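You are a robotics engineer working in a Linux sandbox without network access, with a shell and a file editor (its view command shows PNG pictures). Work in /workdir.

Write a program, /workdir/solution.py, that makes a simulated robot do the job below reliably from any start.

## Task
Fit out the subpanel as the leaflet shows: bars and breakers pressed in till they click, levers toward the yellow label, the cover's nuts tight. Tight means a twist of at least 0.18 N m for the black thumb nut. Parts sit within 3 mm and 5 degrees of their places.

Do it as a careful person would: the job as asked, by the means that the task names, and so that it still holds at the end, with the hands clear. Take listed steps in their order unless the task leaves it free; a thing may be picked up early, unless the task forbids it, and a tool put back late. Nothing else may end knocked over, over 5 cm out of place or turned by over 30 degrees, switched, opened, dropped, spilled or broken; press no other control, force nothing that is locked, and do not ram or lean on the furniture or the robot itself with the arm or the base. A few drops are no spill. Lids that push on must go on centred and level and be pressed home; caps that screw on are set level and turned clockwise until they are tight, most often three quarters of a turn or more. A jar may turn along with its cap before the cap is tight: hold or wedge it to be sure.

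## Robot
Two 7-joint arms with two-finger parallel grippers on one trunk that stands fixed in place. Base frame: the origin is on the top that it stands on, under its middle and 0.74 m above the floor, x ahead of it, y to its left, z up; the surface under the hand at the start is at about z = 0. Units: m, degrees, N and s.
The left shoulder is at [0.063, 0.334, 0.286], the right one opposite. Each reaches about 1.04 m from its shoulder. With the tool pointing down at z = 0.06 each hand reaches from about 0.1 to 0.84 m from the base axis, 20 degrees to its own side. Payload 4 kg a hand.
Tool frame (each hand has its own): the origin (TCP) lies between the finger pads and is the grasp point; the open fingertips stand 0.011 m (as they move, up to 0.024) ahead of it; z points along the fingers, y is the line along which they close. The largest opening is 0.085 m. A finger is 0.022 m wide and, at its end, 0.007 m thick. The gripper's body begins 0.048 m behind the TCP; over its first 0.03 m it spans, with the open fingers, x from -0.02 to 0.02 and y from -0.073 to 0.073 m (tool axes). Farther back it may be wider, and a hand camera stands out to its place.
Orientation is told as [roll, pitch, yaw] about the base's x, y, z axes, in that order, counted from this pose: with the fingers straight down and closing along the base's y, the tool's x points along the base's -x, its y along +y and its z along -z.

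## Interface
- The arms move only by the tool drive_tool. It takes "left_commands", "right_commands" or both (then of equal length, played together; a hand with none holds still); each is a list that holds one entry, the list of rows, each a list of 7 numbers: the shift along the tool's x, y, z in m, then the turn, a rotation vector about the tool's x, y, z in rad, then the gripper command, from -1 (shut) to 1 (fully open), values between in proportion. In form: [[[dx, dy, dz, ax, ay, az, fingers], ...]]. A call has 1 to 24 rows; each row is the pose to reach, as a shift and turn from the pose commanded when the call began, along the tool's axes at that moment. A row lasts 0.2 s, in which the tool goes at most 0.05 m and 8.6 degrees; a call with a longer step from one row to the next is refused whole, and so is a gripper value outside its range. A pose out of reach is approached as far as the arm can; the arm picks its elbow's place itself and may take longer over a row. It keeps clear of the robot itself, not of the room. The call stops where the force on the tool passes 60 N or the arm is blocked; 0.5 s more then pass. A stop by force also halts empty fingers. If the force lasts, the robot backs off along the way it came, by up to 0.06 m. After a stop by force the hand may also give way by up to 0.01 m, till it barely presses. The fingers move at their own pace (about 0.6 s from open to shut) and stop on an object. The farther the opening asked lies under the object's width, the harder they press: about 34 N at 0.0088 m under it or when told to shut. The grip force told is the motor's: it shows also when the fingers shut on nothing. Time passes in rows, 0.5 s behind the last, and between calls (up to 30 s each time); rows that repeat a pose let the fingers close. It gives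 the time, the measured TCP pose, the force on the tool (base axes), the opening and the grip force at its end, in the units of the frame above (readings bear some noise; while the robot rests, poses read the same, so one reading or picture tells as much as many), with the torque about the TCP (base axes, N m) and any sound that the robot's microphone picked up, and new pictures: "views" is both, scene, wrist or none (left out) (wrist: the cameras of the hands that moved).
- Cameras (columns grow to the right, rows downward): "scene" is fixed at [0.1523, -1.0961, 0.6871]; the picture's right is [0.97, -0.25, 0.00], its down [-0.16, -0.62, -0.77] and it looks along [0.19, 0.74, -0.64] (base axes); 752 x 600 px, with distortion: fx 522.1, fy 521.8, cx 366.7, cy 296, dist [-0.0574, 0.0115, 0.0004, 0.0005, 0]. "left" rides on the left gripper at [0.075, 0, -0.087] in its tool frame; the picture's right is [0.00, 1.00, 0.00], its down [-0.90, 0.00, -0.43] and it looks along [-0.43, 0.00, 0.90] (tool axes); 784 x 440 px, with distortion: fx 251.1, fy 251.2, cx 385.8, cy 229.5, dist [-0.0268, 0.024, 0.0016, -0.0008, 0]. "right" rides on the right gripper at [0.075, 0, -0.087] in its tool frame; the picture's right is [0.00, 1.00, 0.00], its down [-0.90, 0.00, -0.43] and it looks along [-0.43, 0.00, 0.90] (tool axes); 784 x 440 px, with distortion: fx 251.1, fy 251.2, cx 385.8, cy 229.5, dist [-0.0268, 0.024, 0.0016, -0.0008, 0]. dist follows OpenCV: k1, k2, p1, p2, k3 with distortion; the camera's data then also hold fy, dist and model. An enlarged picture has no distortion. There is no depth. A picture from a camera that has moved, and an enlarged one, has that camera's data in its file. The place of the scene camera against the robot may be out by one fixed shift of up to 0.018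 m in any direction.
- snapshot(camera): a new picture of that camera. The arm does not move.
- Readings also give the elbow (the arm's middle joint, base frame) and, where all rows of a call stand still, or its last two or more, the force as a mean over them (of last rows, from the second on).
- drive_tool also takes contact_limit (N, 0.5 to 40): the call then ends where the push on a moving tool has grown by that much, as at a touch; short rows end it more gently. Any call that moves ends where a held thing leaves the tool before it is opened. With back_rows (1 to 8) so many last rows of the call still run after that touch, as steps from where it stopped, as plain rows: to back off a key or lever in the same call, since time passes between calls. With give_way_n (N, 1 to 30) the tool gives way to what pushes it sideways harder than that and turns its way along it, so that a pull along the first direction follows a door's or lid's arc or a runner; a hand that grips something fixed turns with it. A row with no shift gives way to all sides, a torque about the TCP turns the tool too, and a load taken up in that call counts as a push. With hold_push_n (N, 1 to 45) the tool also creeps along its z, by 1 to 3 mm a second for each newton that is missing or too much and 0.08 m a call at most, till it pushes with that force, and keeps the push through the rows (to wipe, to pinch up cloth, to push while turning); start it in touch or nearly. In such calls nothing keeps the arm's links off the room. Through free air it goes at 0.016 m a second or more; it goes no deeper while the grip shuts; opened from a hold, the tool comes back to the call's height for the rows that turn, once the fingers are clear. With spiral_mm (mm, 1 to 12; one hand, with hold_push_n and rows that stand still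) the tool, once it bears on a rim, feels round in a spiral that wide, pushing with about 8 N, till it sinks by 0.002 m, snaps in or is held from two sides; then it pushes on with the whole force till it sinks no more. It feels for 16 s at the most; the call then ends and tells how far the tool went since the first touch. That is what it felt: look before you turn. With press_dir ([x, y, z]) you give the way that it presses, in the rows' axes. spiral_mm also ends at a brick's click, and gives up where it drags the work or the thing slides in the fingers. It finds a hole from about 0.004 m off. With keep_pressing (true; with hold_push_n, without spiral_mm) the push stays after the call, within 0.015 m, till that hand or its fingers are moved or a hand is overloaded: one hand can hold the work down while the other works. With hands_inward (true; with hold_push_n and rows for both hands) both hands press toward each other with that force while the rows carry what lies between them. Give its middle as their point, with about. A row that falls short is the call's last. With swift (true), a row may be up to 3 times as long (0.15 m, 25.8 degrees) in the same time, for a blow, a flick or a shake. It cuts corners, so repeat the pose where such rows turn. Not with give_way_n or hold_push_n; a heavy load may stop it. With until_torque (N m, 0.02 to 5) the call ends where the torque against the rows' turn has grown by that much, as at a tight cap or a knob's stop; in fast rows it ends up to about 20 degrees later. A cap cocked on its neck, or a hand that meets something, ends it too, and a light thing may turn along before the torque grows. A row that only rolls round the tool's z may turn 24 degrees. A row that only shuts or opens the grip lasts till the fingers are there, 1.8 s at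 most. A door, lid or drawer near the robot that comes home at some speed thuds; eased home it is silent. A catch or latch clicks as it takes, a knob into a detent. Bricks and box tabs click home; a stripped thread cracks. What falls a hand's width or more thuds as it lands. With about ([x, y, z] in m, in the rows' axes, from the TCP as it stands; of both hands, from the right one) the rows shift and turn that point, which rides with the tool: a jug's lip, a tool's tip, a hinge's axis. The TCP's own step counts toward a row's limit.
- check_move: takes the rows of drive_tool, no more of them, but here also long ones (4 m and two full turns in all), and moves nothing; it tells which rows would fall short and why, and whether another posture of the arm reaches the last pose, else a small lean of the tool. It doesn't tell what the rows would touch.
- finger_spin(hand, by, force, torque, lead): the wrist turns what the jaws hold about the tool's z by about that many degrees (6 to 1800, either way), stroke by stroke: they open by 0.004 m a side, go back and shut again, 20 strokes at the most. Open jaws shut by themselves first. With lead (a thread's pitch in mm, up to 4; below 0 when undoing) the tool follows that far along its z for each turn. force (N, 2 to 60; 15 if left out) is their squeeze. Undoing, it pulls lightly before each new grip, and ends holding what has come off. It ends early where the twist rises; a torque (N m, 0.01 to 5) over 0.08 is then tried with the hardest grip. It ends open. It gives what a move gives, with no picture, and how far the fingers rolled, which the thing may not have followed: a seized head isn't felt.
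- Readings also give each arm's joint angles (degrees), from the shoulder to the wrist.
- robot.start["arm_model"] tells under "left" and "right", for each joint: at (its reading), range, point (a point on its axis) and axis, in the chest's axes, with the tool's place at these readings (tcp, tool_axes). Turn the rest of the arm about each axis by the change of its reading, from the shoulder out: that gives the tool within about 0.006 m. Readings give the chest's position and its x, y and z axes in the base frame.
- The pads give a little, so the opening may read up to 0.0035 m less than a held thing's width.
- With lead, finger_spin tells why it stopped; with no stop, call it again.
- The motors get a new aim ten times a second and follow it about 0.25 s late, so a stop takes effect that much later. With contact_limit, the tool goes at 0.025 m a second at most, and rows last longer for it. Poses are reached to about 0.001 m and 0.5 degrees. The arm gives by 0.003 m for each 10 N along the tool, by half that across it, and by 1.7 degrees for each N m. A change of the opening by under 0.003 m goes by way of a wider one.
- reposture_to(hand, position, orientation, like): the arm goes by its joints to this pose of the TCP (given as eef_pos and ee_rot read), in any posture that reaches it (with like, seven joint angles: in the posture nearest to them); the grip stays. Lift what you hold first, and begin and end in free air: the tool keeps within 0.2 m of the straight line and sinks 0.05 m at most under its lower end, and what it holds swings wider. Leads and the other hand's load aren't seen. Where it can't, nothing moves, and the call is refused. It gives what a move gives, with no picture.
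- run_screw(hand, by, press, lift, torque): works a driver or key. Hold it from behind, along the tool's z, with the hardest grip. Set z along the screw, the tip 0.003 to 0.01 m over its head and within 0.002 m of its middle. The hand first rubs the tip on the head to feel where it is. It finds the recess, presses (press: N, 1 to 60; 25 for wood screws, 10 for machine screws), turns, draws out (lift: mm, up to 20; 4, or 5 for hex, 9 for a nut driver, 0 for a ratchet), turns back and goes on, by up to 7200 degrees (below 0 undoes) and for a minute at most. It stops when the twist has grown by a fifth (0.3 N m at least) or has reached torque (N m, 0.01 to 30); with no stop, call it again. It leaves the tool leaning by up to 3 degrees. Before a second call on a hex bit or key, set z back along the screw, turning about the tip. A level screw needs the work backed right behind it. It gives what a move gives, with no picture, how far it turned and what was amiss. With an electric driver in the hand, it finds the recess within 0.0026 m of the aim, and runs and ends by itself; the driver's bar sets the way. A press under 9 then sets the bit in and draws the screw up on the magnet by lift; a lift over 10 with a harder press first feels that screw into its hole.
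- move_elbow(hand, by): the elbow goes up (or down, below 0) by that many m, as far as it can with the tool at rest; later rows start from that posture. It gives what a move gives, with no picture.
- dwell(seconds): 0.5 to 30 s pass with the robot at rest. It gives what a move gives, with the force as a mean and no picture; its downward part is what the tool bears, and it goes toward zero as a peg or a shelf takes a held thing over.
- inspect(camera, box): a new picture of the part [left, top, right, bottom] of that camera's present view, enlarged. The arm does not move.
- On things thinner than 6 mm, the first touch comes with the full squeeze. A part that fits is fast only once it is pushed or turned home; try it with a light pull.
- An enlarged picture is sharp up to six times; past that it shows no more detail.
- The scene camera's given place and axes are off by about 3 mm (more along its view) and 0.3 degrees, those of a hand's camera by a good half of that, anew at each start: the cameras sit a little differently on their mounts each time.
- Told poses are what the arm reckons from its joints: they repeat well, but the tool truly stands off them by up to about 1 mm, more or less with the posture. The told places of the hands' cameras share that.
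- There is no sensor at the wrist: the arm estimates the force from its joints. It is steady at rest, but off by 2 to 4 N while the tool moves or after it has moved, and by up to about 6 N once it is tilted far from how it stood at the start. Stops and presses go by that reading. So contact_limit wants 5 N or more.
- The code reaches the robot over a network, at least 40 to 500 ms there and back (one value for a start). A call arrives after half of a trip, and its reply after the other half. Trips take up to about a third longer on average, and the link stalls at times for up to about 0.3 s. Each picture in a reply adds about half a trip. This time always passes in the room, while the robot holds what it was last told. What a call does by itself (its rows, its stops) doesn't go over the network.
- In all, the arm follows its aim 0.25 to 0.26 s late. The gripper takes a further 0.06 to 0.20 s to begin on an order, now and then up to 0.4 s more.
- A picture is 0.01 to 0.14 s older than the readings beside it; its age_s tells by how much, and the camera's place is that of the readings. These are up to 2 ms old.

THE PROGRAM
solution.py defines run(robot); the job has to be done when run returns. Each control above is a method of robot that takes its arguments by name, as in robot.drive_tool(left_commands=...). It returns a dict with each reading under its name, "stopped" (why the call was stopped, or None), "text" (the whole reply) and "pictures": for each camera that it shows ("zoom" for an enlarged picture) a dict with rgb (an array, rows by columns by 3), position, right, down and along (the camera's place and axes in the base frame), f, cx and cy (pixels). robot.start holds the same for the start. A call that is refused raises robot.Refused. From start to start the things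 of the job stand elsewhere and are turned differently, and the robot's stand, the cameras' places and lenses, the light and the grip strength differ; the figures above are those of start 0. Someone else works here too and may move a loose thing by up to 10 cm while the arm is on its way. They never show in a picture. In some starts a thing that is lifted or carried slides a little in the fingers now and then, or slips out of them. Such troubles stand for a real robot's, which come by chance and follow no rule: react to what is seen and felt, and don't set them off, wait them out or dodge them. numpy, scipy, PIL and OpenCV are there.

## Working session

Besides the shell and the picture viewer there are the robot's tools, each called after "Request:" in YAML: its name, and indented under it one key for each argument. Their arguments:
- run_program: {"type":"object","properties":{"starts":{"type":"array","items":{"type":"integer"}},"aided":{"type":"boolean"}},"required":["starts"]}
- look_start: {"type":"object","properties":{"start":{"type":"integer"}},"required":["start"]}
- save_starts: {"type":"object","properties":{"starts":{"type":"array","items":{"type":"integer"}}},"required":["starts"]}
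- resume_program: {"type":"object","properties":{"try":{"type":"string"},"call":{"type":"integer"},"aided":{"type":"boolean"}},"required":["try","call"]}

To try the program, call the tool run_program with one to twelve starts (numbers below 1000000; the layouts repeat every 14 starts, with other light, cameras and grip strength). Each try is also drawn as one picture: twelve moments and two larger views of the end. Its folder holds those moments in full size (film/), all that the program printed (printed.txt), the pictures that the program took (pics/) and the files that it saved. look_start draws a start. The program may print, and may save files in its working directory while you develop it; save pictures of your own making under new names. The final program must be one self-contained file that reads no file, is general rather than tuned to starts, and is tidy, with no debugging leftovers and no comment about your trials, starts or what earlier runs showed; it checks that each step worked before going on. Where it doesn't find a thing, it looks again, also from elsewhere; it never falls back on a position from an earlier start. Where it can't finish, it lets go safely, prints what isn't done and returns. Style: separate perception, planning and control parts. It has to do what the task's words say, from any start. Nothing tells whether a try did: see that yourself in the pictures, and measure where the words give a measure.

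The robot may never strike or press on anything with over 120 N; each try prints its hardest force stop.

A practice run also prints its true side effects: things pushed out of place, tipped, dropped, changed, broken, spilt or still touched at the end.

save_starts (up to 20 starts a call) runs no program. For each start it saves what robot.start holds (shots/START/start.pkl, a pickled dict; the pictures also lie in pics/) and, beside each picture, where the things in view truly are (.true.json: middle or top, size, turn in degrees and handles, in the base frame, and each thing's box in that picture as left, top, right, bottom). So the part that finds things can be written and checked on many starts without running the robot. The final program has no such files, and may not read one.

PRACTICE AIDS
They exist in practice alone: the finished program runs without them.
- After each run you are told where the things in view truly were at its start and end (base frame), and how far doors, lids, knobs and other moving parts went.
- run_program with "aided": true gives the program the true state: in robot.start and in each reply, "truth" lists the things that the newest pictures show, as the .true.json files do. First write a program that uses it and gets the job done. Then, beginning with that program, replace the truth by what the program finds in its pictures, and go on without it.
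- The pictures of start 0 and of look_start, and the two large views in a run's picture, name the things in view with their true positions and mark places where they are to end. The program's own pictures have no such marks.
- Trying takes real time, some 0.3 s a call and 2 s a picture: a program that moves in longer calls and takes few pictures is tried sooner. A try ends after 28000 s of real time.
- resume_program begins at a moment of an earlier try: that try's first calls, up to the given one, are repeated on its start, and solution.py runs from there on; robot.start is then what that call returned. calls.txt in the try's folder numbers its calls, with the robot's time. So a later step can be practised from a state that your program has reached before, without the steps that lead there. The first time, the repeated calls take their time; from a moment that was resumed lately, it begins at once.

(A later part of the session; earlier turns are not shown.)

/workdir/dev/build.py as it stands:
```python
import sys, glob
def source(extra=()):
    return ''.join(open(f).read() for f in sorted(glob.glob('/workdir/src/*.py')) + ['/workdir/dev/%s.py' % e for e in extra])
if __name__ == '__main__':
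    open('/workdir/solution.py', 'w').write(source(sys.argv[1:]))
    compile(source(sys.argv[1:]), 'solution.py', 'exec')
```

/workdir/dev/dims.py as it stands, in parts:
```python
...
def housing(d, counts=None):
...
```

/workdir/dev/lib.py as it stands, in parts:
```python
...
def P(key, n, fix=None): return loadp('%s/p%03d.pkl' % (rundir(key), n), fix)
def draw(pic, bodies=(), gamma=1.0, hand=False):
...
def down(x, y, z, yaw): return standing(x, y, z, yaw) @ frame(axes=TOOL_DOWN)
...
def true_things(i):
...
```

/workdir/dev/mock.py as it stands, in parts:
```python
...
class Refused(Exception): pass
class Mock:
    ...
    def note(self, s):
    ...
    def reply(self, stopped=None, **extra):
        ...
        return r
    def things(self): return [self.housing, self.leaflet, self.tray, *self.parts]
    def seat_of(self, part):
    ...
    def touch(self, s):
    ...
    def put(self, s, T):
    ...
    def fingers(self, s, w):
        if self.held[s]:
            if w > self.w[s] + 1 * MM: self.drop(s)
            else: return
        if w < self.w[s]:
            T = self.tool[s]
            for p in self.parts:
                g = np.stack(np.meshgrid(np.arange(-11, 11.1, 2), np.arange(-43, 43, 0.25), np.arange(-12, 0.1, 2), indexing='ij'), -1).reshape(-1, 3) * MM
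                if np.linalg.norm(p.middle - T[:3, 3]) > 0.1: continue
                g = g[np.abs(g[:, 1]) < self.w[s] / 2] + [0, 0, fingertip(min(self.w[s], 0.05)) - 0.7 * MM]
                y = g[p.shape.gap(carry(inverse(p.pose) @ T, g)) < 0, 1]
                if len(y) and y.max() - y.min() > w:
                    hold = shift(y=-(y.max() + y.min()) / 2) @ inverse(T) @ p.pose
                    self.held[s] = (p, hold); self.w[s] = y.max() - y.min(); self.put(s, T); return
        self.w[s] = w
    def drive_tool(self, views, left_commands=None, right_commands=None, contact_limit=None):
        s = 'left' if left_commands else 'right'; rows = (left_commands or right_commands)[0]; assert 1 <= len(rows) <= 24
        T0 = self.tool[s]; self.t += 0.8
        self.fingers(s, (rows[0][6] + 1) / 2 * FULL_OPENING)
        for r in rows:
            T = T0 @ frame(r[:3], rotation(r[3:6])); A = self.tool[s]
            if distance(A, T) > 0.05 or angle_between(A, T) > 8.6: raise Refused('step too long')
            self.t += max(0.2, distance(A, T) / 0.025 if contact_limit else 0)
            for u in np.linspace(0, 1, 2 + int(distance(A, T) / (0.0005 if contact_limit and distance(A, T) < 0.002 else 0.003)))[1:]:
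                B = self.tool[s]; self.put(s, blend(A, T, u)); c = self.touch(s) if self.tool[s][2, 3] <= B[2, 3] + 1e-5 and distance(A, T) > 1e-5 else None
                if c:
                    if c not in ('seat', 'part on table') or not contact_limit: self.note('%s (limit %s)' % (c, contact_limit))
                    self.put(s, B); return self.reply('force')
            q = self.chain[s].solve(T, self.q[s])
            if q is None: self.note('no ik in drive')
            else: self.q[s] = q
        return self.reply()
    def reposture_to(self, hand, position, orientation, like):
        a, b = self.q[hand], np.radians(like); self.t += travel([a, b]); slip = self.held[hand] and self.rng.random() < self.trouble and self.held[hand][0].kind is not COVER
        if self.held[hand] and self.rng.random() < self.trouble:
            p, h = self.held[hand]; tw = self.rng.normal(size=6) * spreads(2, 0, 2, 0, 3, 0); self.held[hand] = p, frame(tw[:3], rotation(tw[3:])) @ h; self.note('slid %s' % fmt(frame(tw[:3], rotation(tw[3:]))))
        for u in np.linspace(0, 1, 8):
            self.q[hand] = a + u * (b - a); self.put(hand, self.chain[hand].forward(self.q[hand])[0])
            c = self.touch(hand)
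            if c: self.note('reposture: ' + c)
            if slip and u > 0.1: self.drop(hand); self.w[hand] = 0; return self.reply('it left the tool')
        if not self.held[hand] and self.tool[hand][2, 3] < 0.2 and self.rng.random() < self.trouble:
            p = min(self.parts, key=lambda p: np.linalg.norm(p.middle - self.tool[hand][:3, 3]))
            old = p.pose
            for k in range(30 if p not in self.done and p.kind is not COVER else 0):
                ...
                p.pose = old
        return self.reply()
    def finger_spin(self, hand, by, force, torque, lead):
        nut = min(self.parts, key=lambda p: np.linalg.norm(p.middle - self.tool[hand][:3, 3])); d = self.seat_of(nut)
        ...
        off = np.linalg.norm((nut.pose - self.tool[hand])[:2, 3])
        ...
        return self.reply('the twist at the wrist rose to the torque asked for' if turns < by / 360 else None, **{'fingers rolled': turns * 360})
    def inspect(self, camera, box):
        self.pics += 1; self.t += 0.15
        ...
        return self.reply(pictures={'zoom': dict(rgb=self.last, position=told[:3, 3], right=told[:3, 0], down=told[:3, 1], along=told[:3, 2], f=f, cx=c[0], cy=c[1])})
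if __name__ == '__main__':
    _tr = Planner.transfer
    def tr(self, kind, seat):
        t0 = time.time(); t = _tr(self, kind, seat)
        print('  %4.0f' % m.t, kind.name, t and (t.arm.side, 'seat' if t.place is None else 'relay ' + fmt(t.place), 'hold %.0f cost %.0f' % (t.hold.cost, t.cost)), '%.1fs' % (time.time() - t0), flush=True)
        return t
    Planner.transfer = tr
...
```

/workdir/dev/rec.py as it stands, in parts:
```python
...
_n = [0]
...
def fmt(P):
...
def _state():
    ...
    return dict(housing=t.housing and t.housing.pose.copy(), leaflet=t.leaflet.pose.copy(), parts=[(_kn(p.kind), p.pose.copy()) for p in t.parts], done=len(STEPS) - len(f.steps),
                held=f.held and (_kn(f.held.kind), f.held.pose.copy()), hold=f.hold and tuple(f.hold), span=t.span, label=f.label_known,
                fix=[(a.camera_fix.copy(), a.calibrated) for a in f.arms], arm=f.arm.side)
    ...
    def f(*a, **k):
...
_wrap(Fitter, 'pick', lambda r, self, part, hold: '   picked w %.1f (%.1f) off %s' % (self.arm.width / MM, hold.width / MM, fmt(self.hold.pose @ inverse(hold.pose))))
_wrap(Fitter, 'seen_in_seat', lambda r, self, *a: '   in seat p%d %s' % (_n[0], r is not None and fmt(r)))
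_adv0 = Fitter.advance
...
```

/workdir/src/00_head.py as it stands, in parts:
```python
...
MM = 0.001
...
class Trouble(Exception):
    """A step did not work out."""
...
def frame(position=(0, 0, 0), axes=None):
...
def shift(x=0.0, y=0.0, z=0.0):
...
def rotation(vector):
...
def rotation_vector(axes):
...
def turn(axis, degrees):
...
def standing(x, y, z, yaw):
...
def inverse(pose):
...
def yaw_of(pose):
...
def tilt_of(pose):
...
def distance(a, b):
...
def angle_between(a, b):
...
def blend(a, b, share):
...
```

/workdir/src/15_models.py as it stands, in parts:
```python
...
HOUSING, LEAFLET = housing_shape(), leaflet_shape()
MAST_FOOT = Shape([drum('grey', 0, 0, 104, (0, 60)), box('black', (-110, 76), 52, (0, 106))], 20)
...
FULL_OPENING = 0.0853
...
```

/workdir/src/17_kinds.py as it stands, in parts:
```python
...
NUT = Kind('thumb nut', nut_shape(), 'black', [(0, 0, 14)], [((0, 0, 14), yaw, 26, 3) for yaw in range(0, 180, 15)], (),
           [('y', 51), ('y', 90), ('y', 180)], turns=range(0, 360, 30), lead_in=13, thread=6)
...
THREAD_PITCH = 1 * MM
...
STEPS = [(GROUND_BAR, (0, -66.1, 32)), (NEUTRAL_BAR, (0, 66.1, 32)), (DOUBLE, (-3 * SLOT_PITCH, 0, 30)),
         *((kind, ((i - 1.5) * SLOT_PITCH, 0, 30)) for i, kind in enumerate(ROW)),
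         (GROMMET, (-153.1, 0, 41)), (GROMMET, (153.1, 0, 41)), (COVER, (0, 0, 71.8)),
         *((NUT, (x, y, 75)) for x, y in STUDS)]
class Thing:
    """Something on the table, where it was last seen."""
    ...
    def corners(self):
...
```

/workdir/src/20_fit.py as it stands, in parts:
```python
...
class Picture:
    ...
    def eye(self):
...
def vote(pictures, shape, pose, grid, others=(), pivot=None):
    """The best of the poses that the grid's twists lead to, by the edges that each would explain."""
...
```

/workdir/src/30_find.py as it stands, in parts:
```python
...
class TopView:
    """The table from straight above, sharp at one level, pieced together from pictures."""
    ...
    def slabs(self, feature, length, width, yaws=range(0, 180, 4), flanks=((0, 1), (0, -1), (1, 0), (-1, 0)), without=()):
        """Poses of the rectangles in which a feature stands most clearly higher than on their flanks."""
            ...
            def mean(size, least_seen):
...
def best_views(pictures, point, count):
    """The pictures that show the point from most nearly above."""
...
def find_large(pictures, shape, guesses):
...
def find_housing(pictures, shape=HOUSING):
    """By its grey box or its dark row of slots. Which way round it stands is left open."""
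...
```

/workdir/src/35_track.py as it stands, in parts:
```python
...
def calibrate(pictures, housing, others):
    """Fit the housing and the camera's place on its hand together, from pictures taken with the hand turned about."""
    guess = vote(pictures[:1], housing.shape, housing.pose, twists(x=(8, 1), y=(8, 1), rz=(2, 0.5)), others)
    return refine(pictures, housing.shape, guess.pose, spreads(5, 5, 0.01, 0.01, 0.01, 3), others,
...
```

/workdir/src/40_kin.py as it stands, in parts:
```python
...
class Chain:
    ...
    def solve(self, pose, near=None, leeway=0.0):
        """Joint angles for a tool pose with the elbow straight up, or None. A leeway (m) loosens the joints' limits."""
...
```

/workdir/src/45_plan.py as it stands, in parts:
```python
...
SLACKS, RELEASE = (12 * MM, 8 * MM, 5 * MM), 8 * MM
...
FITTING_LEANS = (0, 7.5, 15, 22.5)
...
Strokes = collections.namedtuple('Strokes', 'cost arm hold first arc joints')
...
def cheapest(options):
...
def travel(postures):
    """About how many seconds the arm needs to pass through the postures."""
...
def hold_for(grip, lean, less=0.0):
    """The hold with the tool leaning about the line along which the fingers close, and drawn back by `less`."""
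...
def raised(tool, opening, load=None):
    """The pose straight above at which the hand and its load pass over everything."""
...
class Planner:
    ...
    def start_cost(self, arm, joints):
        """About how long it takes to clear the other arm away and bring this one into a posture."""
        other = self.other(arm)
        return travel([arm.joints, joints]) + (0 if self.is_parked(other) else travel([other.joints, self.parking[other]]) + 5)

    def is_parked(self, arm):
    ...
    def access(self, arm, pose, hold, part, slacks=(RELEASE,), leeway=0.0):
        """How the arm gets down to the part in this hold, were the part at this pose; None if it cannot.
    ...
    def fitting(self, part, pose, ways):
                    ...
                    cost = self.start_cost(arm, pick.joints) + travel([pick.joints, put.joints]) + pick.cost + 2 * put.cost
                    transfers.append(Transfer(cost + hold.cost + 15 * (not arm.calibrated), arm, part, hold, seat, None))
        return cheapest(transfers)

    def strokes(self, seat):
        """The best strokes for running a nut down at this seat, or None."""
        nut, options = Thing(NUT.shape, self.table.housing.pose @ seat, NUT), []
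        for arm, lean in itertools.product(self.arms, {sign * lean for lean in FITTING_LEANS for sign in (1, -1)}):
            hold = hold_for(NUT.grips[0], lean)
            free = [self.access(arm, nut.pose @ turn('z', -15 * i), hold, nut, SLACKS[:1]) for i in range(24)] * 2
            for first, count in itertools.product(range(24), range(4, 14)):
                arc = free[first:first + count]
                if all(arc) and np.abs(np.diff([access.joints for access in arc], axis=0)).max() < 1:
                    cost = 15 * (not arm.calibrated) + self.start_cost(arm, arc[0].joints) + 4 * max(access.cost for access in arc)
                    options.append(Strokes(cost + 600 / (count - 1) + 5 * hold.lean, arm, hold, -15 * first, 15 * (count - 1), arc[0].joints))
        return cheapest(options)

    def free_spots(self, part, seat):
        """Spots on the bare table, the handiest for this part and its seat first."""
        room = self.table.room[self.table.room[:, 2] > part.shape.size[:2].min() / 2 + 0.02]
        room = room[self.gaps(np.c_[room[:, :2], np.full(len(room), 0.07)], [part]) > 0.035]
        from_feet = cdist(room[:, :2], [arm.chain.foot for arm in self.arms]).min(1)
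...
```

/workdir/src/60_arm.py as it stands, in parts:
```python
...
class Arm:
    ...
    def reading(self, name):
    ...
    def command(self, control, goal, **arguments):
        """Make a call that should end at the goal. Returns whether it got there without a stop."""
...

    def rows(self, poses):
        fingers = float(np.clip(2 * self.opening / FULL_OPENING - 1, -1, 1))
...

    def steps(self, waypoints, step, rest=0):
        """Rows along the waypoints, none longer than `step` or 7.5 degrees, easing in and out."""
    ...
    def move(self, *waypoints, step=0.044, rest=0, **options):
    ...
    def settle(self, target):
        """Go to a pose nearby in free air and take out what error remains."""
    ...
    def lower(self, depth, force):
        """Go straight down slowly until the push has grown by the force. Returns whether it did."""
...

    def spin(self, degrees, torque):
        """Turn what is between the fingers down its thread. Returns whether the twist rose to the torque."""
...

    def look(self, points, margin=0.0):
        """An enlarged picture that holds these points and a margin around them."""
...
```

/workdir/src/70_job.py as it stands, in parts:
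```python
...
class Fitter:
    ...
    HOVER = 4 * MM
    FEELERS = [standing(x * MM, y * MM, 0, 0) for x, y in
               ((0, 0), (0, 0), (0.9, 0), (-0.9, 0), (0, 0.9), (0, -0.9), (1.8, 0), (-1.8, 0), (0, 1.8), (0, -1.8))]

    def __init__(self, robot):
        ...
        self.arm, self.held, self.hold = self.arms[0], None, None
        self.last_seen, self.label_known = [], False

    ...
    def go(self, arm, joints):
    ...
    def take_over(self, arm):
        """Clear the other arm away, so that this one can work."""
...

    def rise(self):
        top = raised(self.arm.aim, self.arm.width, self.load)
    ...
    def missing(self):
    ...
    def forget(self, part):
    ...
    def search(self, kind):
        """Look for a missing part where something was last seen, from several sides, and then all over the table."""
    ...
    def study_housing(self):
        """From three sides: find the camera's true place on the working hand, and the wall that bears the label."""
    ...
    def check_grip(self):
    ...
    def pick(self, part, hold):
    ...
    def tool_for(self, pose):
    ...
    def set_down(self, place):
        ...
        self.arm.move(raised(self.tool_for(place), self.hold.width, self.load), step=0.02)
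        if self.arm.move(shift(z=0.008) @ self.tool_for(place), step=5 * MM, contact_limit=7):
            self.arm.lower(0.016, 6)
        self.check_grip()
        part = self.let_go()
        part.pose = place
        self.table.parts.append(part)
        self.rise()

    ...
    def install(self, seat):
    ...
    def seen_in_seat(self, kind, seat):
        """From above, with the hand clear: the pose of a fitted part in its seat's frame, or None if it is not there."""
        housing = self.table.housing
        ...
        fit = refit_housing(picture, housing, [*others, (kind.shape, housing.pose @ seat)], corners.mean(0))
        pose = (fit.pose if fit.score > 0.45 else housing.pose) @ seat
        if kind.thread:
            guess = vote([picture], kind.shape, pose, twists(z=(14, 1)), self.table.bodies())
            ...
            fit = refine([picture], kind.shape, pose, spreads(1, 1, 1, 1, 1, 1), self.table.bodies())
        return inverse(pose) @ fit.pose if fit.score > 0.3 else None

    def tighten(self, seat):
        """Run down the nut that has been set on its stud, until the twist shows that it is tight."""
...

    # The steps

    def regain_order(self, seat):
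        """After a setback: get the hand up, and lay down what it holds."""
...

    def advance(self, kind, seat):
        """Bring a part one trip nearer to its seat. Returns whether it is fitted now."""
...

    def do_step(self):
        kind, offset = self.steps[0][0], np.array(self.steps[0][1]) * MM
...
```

View /workdir/runs/021_start4/film.png

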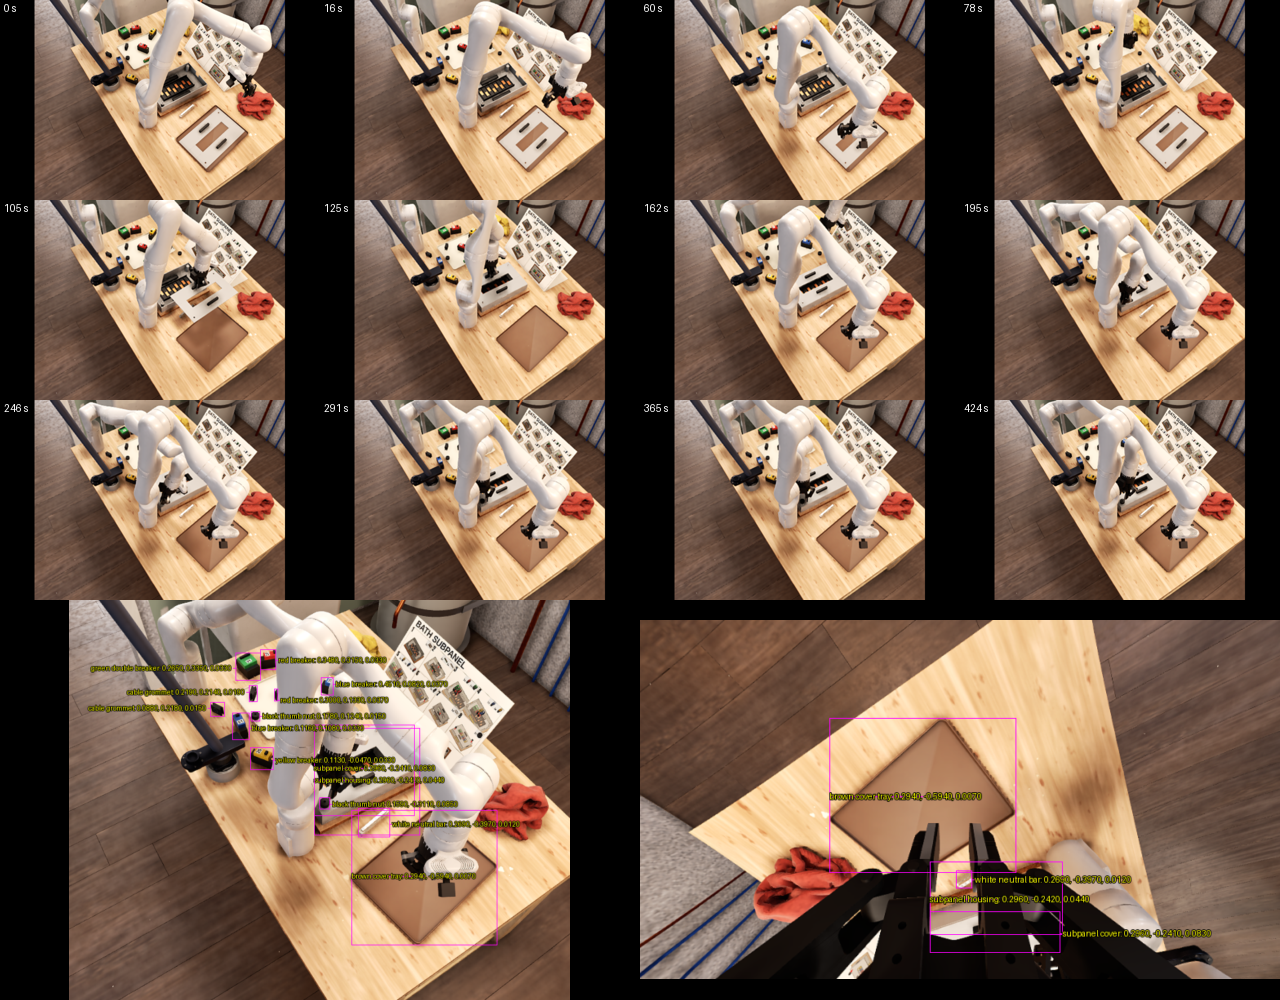

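```bash
cd /workdir; python3 - <<'E'
def sub(f, a, b, n=1):
    s=open(f).read(); assert s.count(a)>=1, (f,a); open(f,'w').write(s.replace(a,b) if n==0 else s.replace(a,b,n))
def between(f, a, b, new):
    s=open(f).read(); i=s.index(a); k=s.index(b,i); open(f,'w').write(s[:i]+new+s[k:])
p='src/45_plan.py'; j='src/70_job.py'; a='src/60_arm.py'; t='src/35_track.py'
between(p,"    def strokes(","    def free_spots",'''    def strokes(self, seat):
        """The best strokes for running a nut down at this seat, or None. The tool leans only where it has no room to roll."""
        nut, options = Thing(NUT.shape, self.table.housing.pose @ seat, NUT), []
        for size in FITTING_LEANS:
            for arm, lean in itertools.product(self.arms, {size, -size}):
                hold = hold_for(NUT.grips[0], lean)
                free = [self.access(arm, nut.pose @ turn('z', -15 * i), hold, nut, SLACKS[:1]) for i in range(24)] * 2
                for first, count in itertools.product(range(24), range(4, 14)):
                    arc = free[first:first + count]
                    if all(arc) and np.abs(np.diff([access.joints for access in arc], axis=0)).max() < 1:
                        cost = self.start_cost(arm, arc[0].joints) + 4 * max(access.cost for access in arc) + 600 / (count - 1) + 5 * size
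                        options.append(Strokes(cost, arm, hold, -15 * first, 15 * (count - 1), arc[0].joints))
            if options and cheapest(options).cost < 100:
                break
        return cheapest(options)

''')
sub(p,"cost + hold.cost + 15 * (not arm.calibrated)","cost + hold.cost")
sub(p,'''        """About how long it takes to clear the other arm away and bring this one into a posture."""
        other = self.other(arm)
        return travel([arm.joints, joints]) + (0 if self.is_parked(other) else travel([other.joints, self.parking[other]]) + 5)''',
'''        """About how long it takes to clear the other arm away, calibrate this one and bring it into a posture."""
        other = self.other(arm)
        clearing = 0 if self.is_parked(other) else travel([other.joints, self.parking[other]]) + 5
        return clearing + 15 * (not arm.calibrated) + travel([arm.joints, joints])''')
sub(t,'''    guess = vote(pictures[:1], housing.shape, housing.pose, twists''','''    on_table = standing(*housing.pose[:2, 3], -0.5 * MM, yaw_of(housing.pose))
    guess = vote(pictures[:1], housing.shape, on_table, twists''')
between(a,"    def rows(","    def steps(",'''    def rows(self, poses, openings):
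        rows = []
        for pose, opening in zip(poses, openings):
            step, fingers = inverse(self.aim) @ pose, float(np.clip(2 * opening / FULL_OPENING - 1, -1, 1))
            rows.append([*step[:3, 3].tolist(), *rotation_vector(step[:3, :3]).tolist(), fingers])
        return {f'{self.side}_commands': [rows]}

    def follow(self, poses, **options):
        """Drive through the poses, one to a row. Returns whether the last one was commanded without a stop."""
        parts = (poses[first:first + 24] for first in range(0, len(poses), 24))
        return all(self.command('drive_tool', part[-1], views='none', **self.rows(part, [self.opening] * 24), **options) for part in parts)

''')
between(a,"    def spin(","    def look(",'''    def stroke(self, poses, squeeze, torque):
        """From beside the first pose: shut the fingers to `squeeze` there, and turn through the other poses.

        Returns whether the twist grew by the torque on the way.
        """
        self.aim, openings = self.pose, [self.opening] + [squeeze] * len(poses)
        self.opening, poses = squeeze, [poses[0], *poses][:24]
        if self.command('drive_tool', poses[-1], views='none', until_torque=torque, **self.rows(poses, openings)):
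            return False
        if 'torque' not in self.stopped:
            raise Trouble(f'the {self.side} hand was stopped: {self.stopped}')
        return True

''')
sub(j,'''    FEELERS = [standing(x * MM, y * MM, 0, 0) for x, y in
               ((0, 0), (0, 0), (0.9, 0), (-0.9, 0), (0, 0.9), (0, -0.9), (1.8, 0), (-1.8, 0), (0, 1.8), (0, -1.8))]
''','''    TIGHTENING_TORQUE = 0.32
    # Where to try next, when a part does not go into its seat: x and y in millimetres, and degrees.
    FEELERS = [standing(x * MM, y * MM, 0, yaw) for x, y, yaw in (
        (0, 0, 0), (0, 0, 0), (0.9, 0, 0), (-0.9, 0, 0), (0, 0.9, 0), (0, -0.9, 0), (0, 0, 0.35), (0, 0, -0.35),
        (1.8, 0, 0), (-1.8, 0, 0), (0, 1.8, 0), (0, -1.8, 0))]
''')
sub(j,"self.last_seen, self.label_known = [], False","self.last_seen, self.label_known, self.placed = [], False, None")
between(j,"    def tighten(","    # The steps",'''    def run_down(self, seat, strokes, height):
        """Turn a nut that is so high over its seat, stroke by stroke. Returns whether the twist rose twice running."""
        arm, hold = self.arm, strokes.hold

        def turned(degrees):
            return self.table.housing.pose @ seat @ standing(0, 0, height, strokes.first - degrees) @ inverse(hold.pose)

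        def arc(step, degrees=strokes.arc):
            return [turned(d) for d in np.linspace(0, degrees, 1 + math.ceil(degrees / step))]

        arm.opening = hold.width + SLACKS[0]
        arm.settle(raised(turned(0), arm.opening))
        if not arm.move(turned(0), step=5 * MM, rest=1, contact_limit=8):
            raise Trouble('the hand met something on its way down')
        rises, fast = 0, 8 if hold.lean else 23
        for _ in range(math.ceil((height / THREAD_PITCH + 2.5) * 360 / strokes.arc)):
            gently = rises or height < 0.5 * MM
            risen = arm.stroke(arc(8 if gently else fast), hold.width - (9 if gently else 6) * MM, self.TIGHTENING_TORQUE)
            degrees = min((45 - yaw_of(inverse(turned(0) @ hold.pose) @ arm.pose @ hold.pose)) % 360 - 45, strokes.arc)
            rises = rises + 1 if risen else 0
            height = max(0.0, height - degrees / 360 * THREAD_PITCH)
            arm.opening = hold.width + RELEASE
            arm.follow([arm.aim, *arc(fast, max(degrees, 0))[::-1]])
            if rises > 1:
                return True
        return False

    def tighten(self, seat):
        """Run down the nut that has been set on its stud, and see that it is down."""
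        strokes = self.planner.strokes(seat)
        if not strokes:
            raise Trouble('there is no room to turn it')
        self.prepare(strokes.arm)
        self.go(strokes.arm, strokes.joints)
        if not self.run_down(seat, strokes, max(0.0, self.seen_in_seat(NUT, seat)[2, 3])):
            raise Trouble('it does not tighten on its stud')
        if self.seen_in_seat(NUT, seat)[2, 3] > 2 * MM:
            raise Trouble('it is not down yet')

''')
sub(j,'''the pose of a fitted part in its seat's frame, or None if it is not there."""''','''the pose, in its seat's frame, of the part that has been placed there."""''')
sub(j,'''        return inverse(pose) @ fit.pose if fit.score > 0.3 else None
''','''        if fit.score < 0.3:
            self.last_seen.insert(0, corners.mean(0))
            self.placed = None
            raise Trouble('it has not stayed in its seat')
        return inverse(pose) @ fit.pose
''')
sub(j,'''        pose = (fit.pose if fit.score > 0.45 else housing.pose) @ seat
''','''        housing.pose = fit.pose if fit.score > 0.45 else housing.pose
        pose = housing.pose @ seat
''')
between(j,"    def advance(","    def do_step",'''    def fetch(self, kind, seat):
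        """Bring a part one trip nearer to its seat, or into it."""
        if kind in self.missing():
            self.search(kind)
        transfer = self.planner.transfer(kind, seat)
        if transfer and not transfer.arm.calibrated:
            self.prepare(transfer.arm)
            transfer = self.planner.transfer(kind, seat)
        if not transfer:
            for part in [part for part in self.table.parts if part.kind is kind]:
                self.forget(part)
            raise Trouble('none is in sight and within reach')
        self.prepare(transfer.arm)
        self.pick(transfer.part, transfer.hold)
        if transfer.seat is None:
            self.set_down(transfer.place)
        else:
            self.install(transfer.seat)
            self.placed = transfer.seat

    def advance(self, kind, seat):
        """Take a step as far as one trip goes. Returns whether the part is fitted now."""
        self.regain_order(seat)
        if self.placed is None:
            self.fetch(kind, seat)
        if self.placed is None:
            return False
        if kind.thread:
            self.tighten(seat)
        elif np.linalg.norm(self.seen_in_seat(kind, self.placed)[:3, 3]) > 3 * MM and not kind.clicks:
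            raise Trouble('it is not home in its seat')
        self.placed = None
        return True

''')
sub(j,'''    def rise(self):''','''    def prepare(self, arm):
        self.take_over(arm)
        if not arm.calibrated:
            self.study_housing()

    def rise(self):''')
sub(j,'''        if self.arm.move(shift(z=0.008) @ self.tool_for(place), step=5 * MM, contact_limit=7):
            self.arm.lower(0.016, 6)
        self.check_grip()
''','''        if self.arm.move(shift(z=0.008) @ self.tool_for(place), step=5 * MM, contact_limit=7):
            self.arm.lower(0.016, 6)
        self.check_grip()
        if (self.arm.pose @ self.hold.pose)[2, 3] > place[2, 3] + 8 * MM:
            self.table.room[np.linalg.norm(self.table.room[:, :2] - place[:2, 3], axis=1) < 0.08, 2] = 0
            raise Trouble('something is in the way where it should be laid down')
''')
sub('dev/rec.py',"'   in seat p%d %s' % (_n[0], r is not None and fmt(r)))","'   in seat p%d %s' % (_n[0], fmt(r)))\n_wrap(Planner, 'strokes', lambda s, self, *a: 'strokes %s' % (s and (s.arm.side, s.hold.lean, s.first, s.arc, round(s.cost)),))\n_wrap(Arm, 'stroke', lambda r, self, poses, sq, *a: '   stroke %s %d %s F%s T%s w%.1f g%.0f' % (r, len(poses), fmt(self.pose), self.reading('force'), self.reading('ft_torque'), self.width / MM, self.reading('finger_force')))")
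sub('dev/rec.py',"label=f.label_known,","label=f.label_known, placed=f.placed,")
# mock: strokes
m='dev/mock.py'
between(m,"    def drive_tool(","    def reposture_to",'''    def drive_tool(self, views, left_commands=None, right_commands=None, contact_limit=None, until_torque=None):
        s = 'left' if left_commands else 'right'; rows = (left_commands or right_commands)[0]; assert 1 <= len(rows) <= 24
        T0 = self.tool[s]; self.t += 0.8
        for r in rows:
            self.fingers(s, (r[6] + 1) / 2 * FULL_OPENING)
            T = T0 @ frame(r[:3], rotation(r[3:6])); A = self.tool[s]; D = inverse(A) @ T
            roll = distance(A, T) < 1e-5 and tilt_of(D) < 0.01
            if distance(A, T) > 0.05 or angle_between(A, T) > (24 if roll else 8.6): raise Refused('step too long %s' % fmt(D))
            self.t += max(0.2, distance(A, T) / 0.025 if contact_limit else 0)
            if until_torque and self.held[s]:
                nut = self.held[s][0]; d = self.seat_of(nut); deg = -yaw_of(T @ inverse(A))
                off = np.linalg.norm((T @ self.held[s][1] - nut.pose)[:2, 3])
                if d is None or off > 0.0015: self.note('stroke off centre %.1f' % (off / MM))
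                if d is not None and d[2, 3] < 0 and deg > 1: return self.reply('the torque grew')
                nut.pose = shift(z=-deg / 360 * MM) @ nut.pose @ turn('z', -deg); self.tool[s] = T; self.held[s] = nut, inverse(T) @ nut.pose
            else:
              for u in np.linspace(0, 1, 2 + int(distance(A, T) / (0.0005 if contact_limit and distance(A, T) < 0.002 else 0.003)))[1:]:
                B = self.tool[s]; self.put(s, blend(A, T, u)); c = self.touch(s) if self.tool[s][2, 3] <= B[2, 3] + 1e-5 and distance(A, T) > 1e-5 else None
                if c:
                    if c not in ('seat', 'part on table') or not contact_limit: self.note('%s (limit %s)' % (c, contact_limit))
                    self.put(s, B); return self.reply('force')
            q = self.chain[s].solve(T, self.q[s], 0.02)
            if q is None: self.note('no ik in drive')
            else: self.q[s] = q
        return self.reply()
''')
between(m,"    def finger_spin(","    def inspect(","")
sub(m,"self.held[s] = (p, hold); self.w[s] = y.max() - y.min(); self.put(s, T); return","self.held[s] = (p, inverse(T) @ p.pose if p in self.done else hold); self.w[s] = y.max() - y.min(); self.put(s, T); return")
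sub(m,"return [self.housing, self.leaflet, self.tray, *self.parts]","return [self.housing, self.leaflet, self.tray, Thing(MAST_FOOT, np.eye(4)), *self.parts]")
E
cd dev; (OMP_NUM_THREADS=1 python3 -W ignore mock.py 0 0 1 2 3 5 6 7 > /tmp/m1.txt 2>&1 &) ; OMP_NUM_THREADS=1 python3 -W ignore mock.py 0 4 8 9 10 11 12 13 > /tmp/m2.txt 2>&1; sleep 5; grep -v -E "^ +[0-9]+ .*\('" /tmp/m1.txt /tmp/m2.txt -h | cut -c1-220
```

```text
layout 0
The subpanel is fitted out.
== layout 0 done 14 sim 797 calls 402 pics 81 real 55 []
layout 1
The subpanel is fitted out.
== layout 1 done 14 sim 881 calls 424 pics 84 real 57 []
layout 2
The subpanel is fitted out.
== layout 2 done 14 sim 990 calls 506 pics 96 real 77 []
layout 3
red breaker: the fingers did not close on it as they should
   !! t=330 dropped red breaker from 0.197
      lies at [262.3 507.7 12.2 | 127.24 90.00 0.00]
blue breaker: the fingers did not close on it as they should
   !! t=520 dropped blue breaker from 0.197
      lies at [215.5 445.6 0.0 | 0.00 0.00 -38.44]
The subpanel is fitted out.
== layout 3 done 14 sim 1086 calls 550 pics 107 real 130 ['dropped red breaker from 0.197', 'dropped blue breaker from 0.197']
layout 5
The subpanel is fitted out.
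== layout 5 done 14 sim 933 calls 467 pics 90 real 64 []
layout 6
green bar: the fingers did not close on it as they should
green bar: the fingers did not close on it as they should
The subpanel is fitted out.
== layout 6 done 14 sim 914 calls 466 pics 93 real 71 []
layout 7
layout 4
The subpanel is fitted out.
== layout 4 done 14 sim 1111 calls 511 pics 93 real 74 []
layout 8
green bar: the housing is not where it was
The subpanel is fitted out.
== layout 8 done 14 sim 989 calls 487 pics 96 real 70 []
layout 9
The subpanel is fitted out.
== layout 9 done 14 sim 964 calls 483 pics 93 real 70 []
layout 10
The subpanel is fitted out.
== layout 10 done 14 sim 879 calls 424 pics 84 real 55 []
layout 11
The subpanel is fitted out.
== layout 11 done 14 sim 1007 calls 503 pics 96 real 99 []
layout 12
green bar: the fingers did not close on it as they should
green bar: the fingers did not close on it as they should
green bar: the fingers did not close on it as they should
The subpanel is fitted out.
== layout 12 done 14 sim 1044 calls 528 pics 102 real 91 []
layout 13
green bar: the housing is not where it was
   !! t=101 hand on green bar (limit 7)
green bar: the fingers met something
green bar: the fingers met something
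green bar: the fingers met something
green bar: the fingers met something
green bar: the fingers met something
green bar: the fingers met something
green bar: it is not where it was
green bar: it is not where it was
green bar: it is not where it was
Stopped, as the green bar could not be fitted. Not done: green bar, white bar, green breaker, red breaker, yellow breaker, blue breaker, red breaker, blue breaker, yellow breaker, grommet, grommet, cover, thumb nut, thum
== layout 13 done 0 sim 225 calls 126 pics 33 real 49 ['hand on green bar (limit 7)']
```

```bash
cd /workdir/dev; python3 - <<'E'
s=open('mock.py').read()
s=s.replace("if __name__ == '__main__':\n","if __name__ == '__main__':\n    import os\n    if os.environ.get('REC'):\n        import lib; d = '/workdir/runs/mock' + os.environ['REC']; os.makedirs(d, exist_ok=True); os.chdir(d); exec(open('/workdir/dev/rec.py').read(), lib.__dict__)\n    if os.environ.get('N'): del STEPS[int(os.environ['N']):]\n")
open('mock.py','w').write(s)
E
cat /tmp/m1.txt | tail -5; (N=1 REC=a OMP_NUM_THREADS=1 python3 -W ignore mock.py 0 13 > /tmp/m1.txt 2>&1 &); N=1 REC=b OMP_NUM_THREADS=1 python3 -W ignore mock.py 0 6 > /tmp/m2.txt 2>&1; sleep 25; cut -c1-200 /tmp/m1.txt | head -70; grep -v "^        " /tmp/m2.txt | cut -c1-200 | head -30
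```

```text
   695 thumb nut ('left', 'seat', 'hold 0 cost 4') 1.6s
   810 thumb nut ('left', 'relay [311.0 312.0 0.0 | 0.00 0.00 0.00]', 'hold 2 cost 24') 6.8s
thumb nut: it lies otherwise than it seemed
   814 thumb nut ('left', 'relay [311.0 312.0 0.0 | 0.00 0.00 -120.00]', 'hold 3 cost 31') 6.8s
   855 thumb nut ('left', 'seat', 'hold 0 cost 10') 1.6s
layout 13
  44 c23 housing [243.6 -27.9 -0.7 | -0.0 -0.1 92.9] 0.53 (4.4s)
  44 c23 leaflet [549.7 36.2 0.0 | 54.0 0.0 -88.0] 0.64 
  44 c23 find p6 
        green bar [153.1 422.5 3.0 | -0.0 0.0 -8.0] 0.98 (1.0s)
  44 c23 == green bar ('left', '[153.1 422.5 3.0 | -0.0 0.0 -8.0]', 'relay [419.0 -3.0 0.0 | 0.0 0.0 -90.0]', 'hold 8 cost 59') (1.5s)
    44 green bar ('left', 'relay [419.0 -3.0 0.0 | 0.00 0.00 -90.00]', 'hold 8 cost 59') 1.5s
  71 c35 calib p9 [236.9 -25.3 -0.5 | 0.0 -0.0 92.9] 0.47 fix [-1.7 -1.3  3.5] [-0.    0.09  0.19] 
  71 c35 housing [243.7 -25.7 3.6 | 0.1 0.0 93.0] 0.81 (3.6s)
green bar: the housing is not where it was
  71 c35 == green bar ('left', '[153.1 422.5 3.0 | -0.0 0.0 -8.0]', 'relay [419.0 -3.0 0.0 | 0.0 0.0 -90.0]', 'hold 8 cost 54') (1.1s)
    71 green bar ('left', 'relay [419.0 -3.0 0.0 | 0.00 0.00 -90.00]', 'hold 8 cost 54') 1.1s
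  84 c44 calib p12 [246.6 -28.6 -0.5 | 0.0 -0.0 96.1] 0.62 fix [-9.8  0.9  4.7] [-0.03  1.54 -2.74] 
  84 c44 label -1.00 
  84 c44 == green bar ('left', '[153.1 422.5 3.0 | -0.0 0.0 -8.0]', 'relay [284.0 213.0 0.0 | 0.0 0.0 0.0]', 'hold 8 cost 35') 
    84 green bar ('left', 'relay [284.0 213.0 0.0 | 0.00 0.00 0.00]', 'hold 8 cost 35') 1.0s
  90 c47    resting p13 [153.1 437.1 2.0 | 0.0 -0.0 -5.3] d [-2.0 14.5 -1.0 | 0.0 -0.0 2.7] 0.99 (1.1s)
  97 c50    resting p14 [153.1 434.3 1.8 | 0.1 0.1 -5.3] d [0.3 -2.8 -0.2 | 0.1 0.1 0.0] 0.67 
   !! t=101 hand on green bar (limit 7)
 101 c52      drive_tool 7 stopped: force | heard: None | F [0, 0, 0] z 47.8 w 20.4 
green bar: the fingers met something
 103 c53 == green bar ('left', '[153.1 434.3 1.8 | 0.1 0.1 -5.3]', 'relay [284.0 213.0 0.0 | 0.0 0.0 0.0]', 'hold 14 cost 41') 
   103 green bar ('left', 'relay [284.0 213.0 0.0 | 0.00 0.00 0.00]', 'hold 14 cost 41') 0.9s
 106 c56    resting p15 [153.9 438.2 3.1 | 0.2 0.1 -6.0] d [0.4 4.0 1.3 | 0.0 0.0 -0.7] 0.89 
 113 c59    resting p16 [154.0 434.6 3.0 | 0.2 0.1 -5.8] d [0.5 -3.6 -0.2 | 0.1 0.0 0.2] 0.62 
 117 c61      drive_tool 7 stopped: force | heard: None | F [0, 0, 0] z 45.4 w 20.4 
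green bar: the fingers met something
 119 c62 == green bar ('left', '[154.0 434.6 3.0 | 0.2 0.1 -5.8]', 'relay [302.0 267.0 0.0 | 0.0 0.0 0.0]', 'hold 10 cost 44') 
   119 green bar ('left', 'relay [302.0 267.0 0.0 | 0.00 0.00 0.00]', 'hold 10 cost 44') 0.9s
 122 c65    resting p17 [153.0 434.5 1.5 | 0.3 0.1 -5.1] d [-1.0 -0.2 -1.4 | 0.0 -0.0 0.7] 0.98 
 129 c68    resting p18 [152.7 432.5 1.3 | 0.4 0.1 -5.1] d [-0.1 -2.0 -0.2 | 0.1 -0.0 0.0] 0.69 
 133 c70      drive_tool 7 stopped: force | heard: None | F [0, 0, 0] z 39.7 w 26.0 
green bar: the fingers met something
 135 c71 == green bar ('left', '[152.7 432.5 1.3 | 0.4 0.1 -5.1]', 'relay [302.0 267.0 0.0 | 0.0 0.0 0.0]', 'hold 10 cost 34') 
   135 green bar ('left', 'relay [302.0 267.0 0.0 | 0.00 0.00 0.00]', 'hold 10 cost 34') 0.9s
 138 c74    resting p19 [153.4 437.7 2.6 | 0.4 0.1 -5.5] d [0.2 5.3 1.2 | 0.0 0.0 -0.4] 0.99 
 145 c77    resting p20 [153.6 434.6 2.5 | 0.5 0.1 -5.5] d [0.5 -3.1 -0.1 | 0.1 0.0 -0.0] 0.63 
 149 c79      drive_tool 7 stopped: force | heard: None | F [0, 0, 0] z 46.7 w 20.4 
green bar: the fingers met something
 151 c80 == green bar ('left', '[153.6 434.6 2.5 | 0.5 0.1 -5.5]', 'relay [302.0 267.0 0.0 | 0.0 0.0 0.0]', 'hold 12 cost 50') (1.0s)
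   151 green bar ('left', 'relay [302.0 267.0 0.0 | 0.00 0.00 0.00]', 'hold 12 cost 50') 1.0s
 154 c83    resting p21 [153.3 436.8 2.1 | 0.5 0.1 -5.3] d [-0.5 2.2 -0.4 | 0.0 -0.0 0.2] 0.99 
 160 c86    resting p22 [153.0 434.1 1.8 | 0.6 0.1 -5.3] d [-0.0 -2.7 -0.2 | 0.1 0.0 0.0] 0.68 
 164 c88      drive_tool 7 stopped: force | heard: None | F [0, 0, 0] z 38.7 w 26.0 
green bar: the fingers met something
 167 c89 == green bar ('left', '[153.0 434.1 1.8 | 0.6 0.1 -5.3]', 'relay [284.0 213.0 0.0 | 0.0 0.0 0.0]', 'hold 18 cost 53') 
   167 green bar ('left', 'relay [284.0 213.0 0.0 | 0.00 0.00 0.00]', 'hold 18 cost 53') 1.0s
 170 c92    resting p23 [166.1 437.6 3.3 | 0.6 0.1 -6.4] d [12.7 4.7 1.5 | 0.0 0.0 -1.1] 0.87 
 177 c95    resting p24 [154.5 434.5 3.5 | 0.7 0.1 -6.1] d [-11.2 -4.4 0.2 | 0.1 -0.0 0.3] 0.64 
 181 c97      drive_tool 7 stopped: force | heard: None | F [0, 0, 0] z 44.8 w 20.4 
green bar: the fingers met something
 183 c98 == green bar ('left', '[154.5 434.5 3.5 | 0.7 0.1 -6.1]', 'relay [284.0 213.0 0.0 | 0.0 0.0 0.0]', 'hold 15 cost 43') (1.0s)
   183 green bar ('left', 'relay [284.0 213.0 0.0 | 0.00 0.00 0.00]', 'hold 15 cost 43') 1.0s
 186 c101    resting p25 [153.8 437.8 2.7 | 0.7 0.1 -5.5] d [-1.0 3.2 -0.8 | 0.0 -0.0 0.6] 0.99 
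 193 c104    resting p26 [153.5 434.7 2.5 | 0.8 0.1 -5.6] d [-0.0 -3.2 -0.2 | 0.1 0.0 -0.1] 0.65 
 197 c106      drive_tool 7 stopped: force | heard: None | F [0, 0, 0] z 46.7 w 20.4 
green bar: the fingers did not close on it as they should
 206 c112 find p27 
        green bar [152.3 440.8 0.4 | 0.0 -0.0 -4.9] 0.99 
 206 c112 == green bar ('left', '[152.3 440.8 0.4 | 0.0 -0.0 -4.9]', 'relay [302.0 267.0 0.0 | 0.0 0.0 0.0]', 'hold 10 cost 47') 
   206 green bar ('left', 'relay [302.0 267.0 0.0 | 0.00 0.00 0.00]', 'hold 10 cost 47') 0.9s
 209 c115    resting p28 [153.5 442.0 1.5 | 0.0 0.0 -5.1] d [1.1 1.3 1.1 | 0.0 0.0 -0.2] 0.98 
 216 c118    resting p29 [153.3 440.0 1.3 | 0.1 0.1 -5.1] d [-0.0 -2.0 -0.2 | 0.1 0.1 -0.0] 0.69 
 220 c120      drive_tool 7 stopped: force | heard: None | F [0, 0, 0] z 39.6 w 26.0 
green bar: the fingers met something
 223 c121 == green bar ('left', '[153.3 440.0 1.3 | 0.1 0.1 -5.1]', 'relay [302.0 267.0 0.0 | 0.0 0.0 0.0]', 'hold 12 cost 53') 
   223 green bar ('left', 'relay [302.0 267.0 0.0 | 0.00 0.00 0.00]', 'hold 12 cost 53') 0.9s
 225 c124    resting p30 [153.9 445.7 2.1 | 0.2 0.1 -5.3] d [0.1 5.7 0.8 | 0.0 0.0 -0.2] 0.98 
 231 c127    resting p31 [154.1 443.1 2.0 | 0.2 0.1 -5.3] d [0.5 -2.6 -0.1 | 0.1 0.0 0.0] 0.66 
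 235 c129      drive_tool 7 stopped: force | heard: None | F [0, 0, 0] z 38.9 w 26.0 
layout 6
  44 c23 housing [427.3 174.3 -5.5 | 0.1 -0.0 95.0] 1.00 (4.5s)
  44 c23 leaflet [584.0 153.0 0.0 | 54.0 0.0 -90.0] 0.60 
  44 c23 find p6 
  44 c23 == green bar ('left', '[163.1 371.1 -1.8 | -0.0 -0.0 80.0]', 'relay [248.0 159.0 0.0 | 0.0 0.0 -90.0]', 'hold 10 cost 67') (1.8s)
    44 green bar ('left', 'relay [248.0 159.0 0.0 | 0.00 0.00 -90.00]', 'hold 10 cost 67') 1.8s
  69 c35 calib p9 [430.0 174.0 -0.5 | -0.0 -0.0 95.2] 1.00 fix [ 0.7  1.8 -4.2] [-0.04  0.22  0.04] 
  69 c35 label -1.00 
  69 c35 == green bar ('left', '[163.1 371.1 -1.8 | -0.0 -0.0 80.0]', 'relay [167.0 105.0 0.0 | 0.0 0.0 30.0]', 'hold 10 cost 42') (1.3s)
    69 green bar ('left', 'relay [167.0 105.0 0.0 | 0.00 0.00 30.00]', 'hold 10 cost 42') 1.4s
  78 c39    resting p10 [164.4 370.9 -0.3 | -0.0 0.0 80.1] d [0.0 -1.2 1.5 | 0.0 0.0 0.1] 0.99 
  85 c42    resting p11 [164.5 370.8 -0.4 | 0.0 0.0 80.1] d [-0.1 -0.1 -0.1 | 0.0 0.0 -0.0] 0.99 
green bar: the fingers did not close on it as they should
  98 c50 find p12 
  98 c50 == green bar ('left', '[167.0 383.8 1.6 | -0.0 -0.0 80.2]', 'relay [248.0 159.0 0.0 | 0.0 0.0 -90.0]', 'hold 8 cost 39') (1.2s)
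    98 green bar ('left', 'relay [248.0 159.0 0.0 | 0.00 0.00 -90.00]', 'hold 8 cost 39') 1.2s
 101 c53    resting p13 [166.0 383.3 0.2 | -0.0 -0.0 80.2] d [-0.6 0.9 -1.4 | 0.0 -0.0 -0.0] 0.61 
 108 c56    resting p14 [166.0 382.8 -0.5 | -0.0 -0.0 80.1] d [-0.5 -0.1 -0.8 | 0.0 0.0 -0.0] 0.63 
green bar: the fingers did not close on it as they should
 121 c64 find p15 
 121 c64 == green bar ('left', '[163.9 371.6 0.5 | -0.0 -0.0 80.1]', 'relay [248.0 159.0 0.0 | 0.0 0.0 -90.0]', 'hold 12 cost 56') (1.4s)
   121 green bar ('left', 'relay [248.0 159.0 0.0 | 0.00 0.00 -90.00]', 'hold 12 cost 56') 1.4s
 125 c67    resting p16 [163.5 371.1 -0.3 | -0.0 0.0 80.2] d [-0.6 0.3 -0.8 | 0.0 0.0 0.0] 0.99 
 132 c70    resting p17 [163.6 370.9 -0.5 | 0.0 0.1 80.1] d [-0.2 -0.1 -0.2 | 0.0 0.1 -0.0] 0.99 
 140 c74    picked w 13.8 (14.0) off [0.1 -0.0 0.0 | 0.0 0.0 0.0] 
 149 c78    held p18 [-0.2 -0.3 0.0 | 0.0 0.0 -0.0] 0.96 
 159 c82      drive_tool 6 stopped: force | heard: None | F [0, 0, 0] z 30.5 w 13.8 
 163 c84 == green bar ('left', '[248.0 159.0 0.0 | 0.0 0.0 -90.0]', 'seat', 'hold 0 cost 8') 
   163 green bar ('left', 'seat', 'hold 0 cost 8') 0.1s
 166 c87    resting p19 [248.1 158.5 -0.3 | -0.0 -0.0 -90.0] d [0.5 0.1 -0.3 | -0.0 -0.0 0.0] 0.98 
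```

```bash
cd /workdir/dev; cat > /tmp/d7.py <<'E'
import sys; sys.path.insert(0,'/workdir/dev')
from lib import *
h,_=true_things(13); print(fmt(h.pose))
ps=[P('mocka',k) for k in range(1,7)]
g=TopView(ps, 0.06).slabs(paleness, 0.31, 0.194) + TopView(ps, 0.034).slabs(darkness, 0.2115, 0.086)
for x in g:
    f=find_large(ps,HOUSING,[x]); print(fmt(x),fmt(f.pose),'%.2f'%f.score)
f=find_housing(ps)
ims=[draw(p,[(HOUSING,f.pose)]) for p in best_views(ps,h.middle,2)]
cv2.imwrite('/tmp/a.png',cv2.hconcat(ims))
E
OMP_NUM_THREADS=1 python3 -W ignore /tmp/d7.py
```

```text
[241.0 -29.0 0.0 | 0.00 0.00 -87.00]
[234.8 -26.6 0.0 | 0.00 0.00 96.00] [243.6 -27.9 -0.7 | -0.02 -0.06 92.93] 0.53
[352.6 -387.9 0.0 | 0.00 0.00 4.00] [351.0 -392.9 -5.0 | -0.01 -0.02 5.92] 0.16
[314.6 -360.5 0.0 | 0.00 0.00 4.00] [327.5 -367.8 -6.1 | -0.02 0.00 5.92] 0.24
[-12.1 -67.5 0.0 | 0.00 0.00 60.00] [0.7 -49.4 0.1 | -0.00 0.00 56.38] 0.02
[241.0 -29.0 0.0 | 0.00 0.00 96.00] [243.6 -27.9 -0.7 | -0.02 -0.06 92.93] 0.53
[341.4 -393.7 0.0 | 0.00 0.00 8.00] [329.9 -395.1 -5.1 | -0.01 -0.01 5.92] 0.16
[468.7 116.0 0.0 | 0.00 0.00 116.00] [466.3 115.8 -1.7 | -0.00 -0.01 116.26] 0.03
[40.5 -1.6 0.0 | 0.00 0.00 160.00] [40.8 -17.7 0.1 | -0.00 0.01 164.07] 0.04
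```

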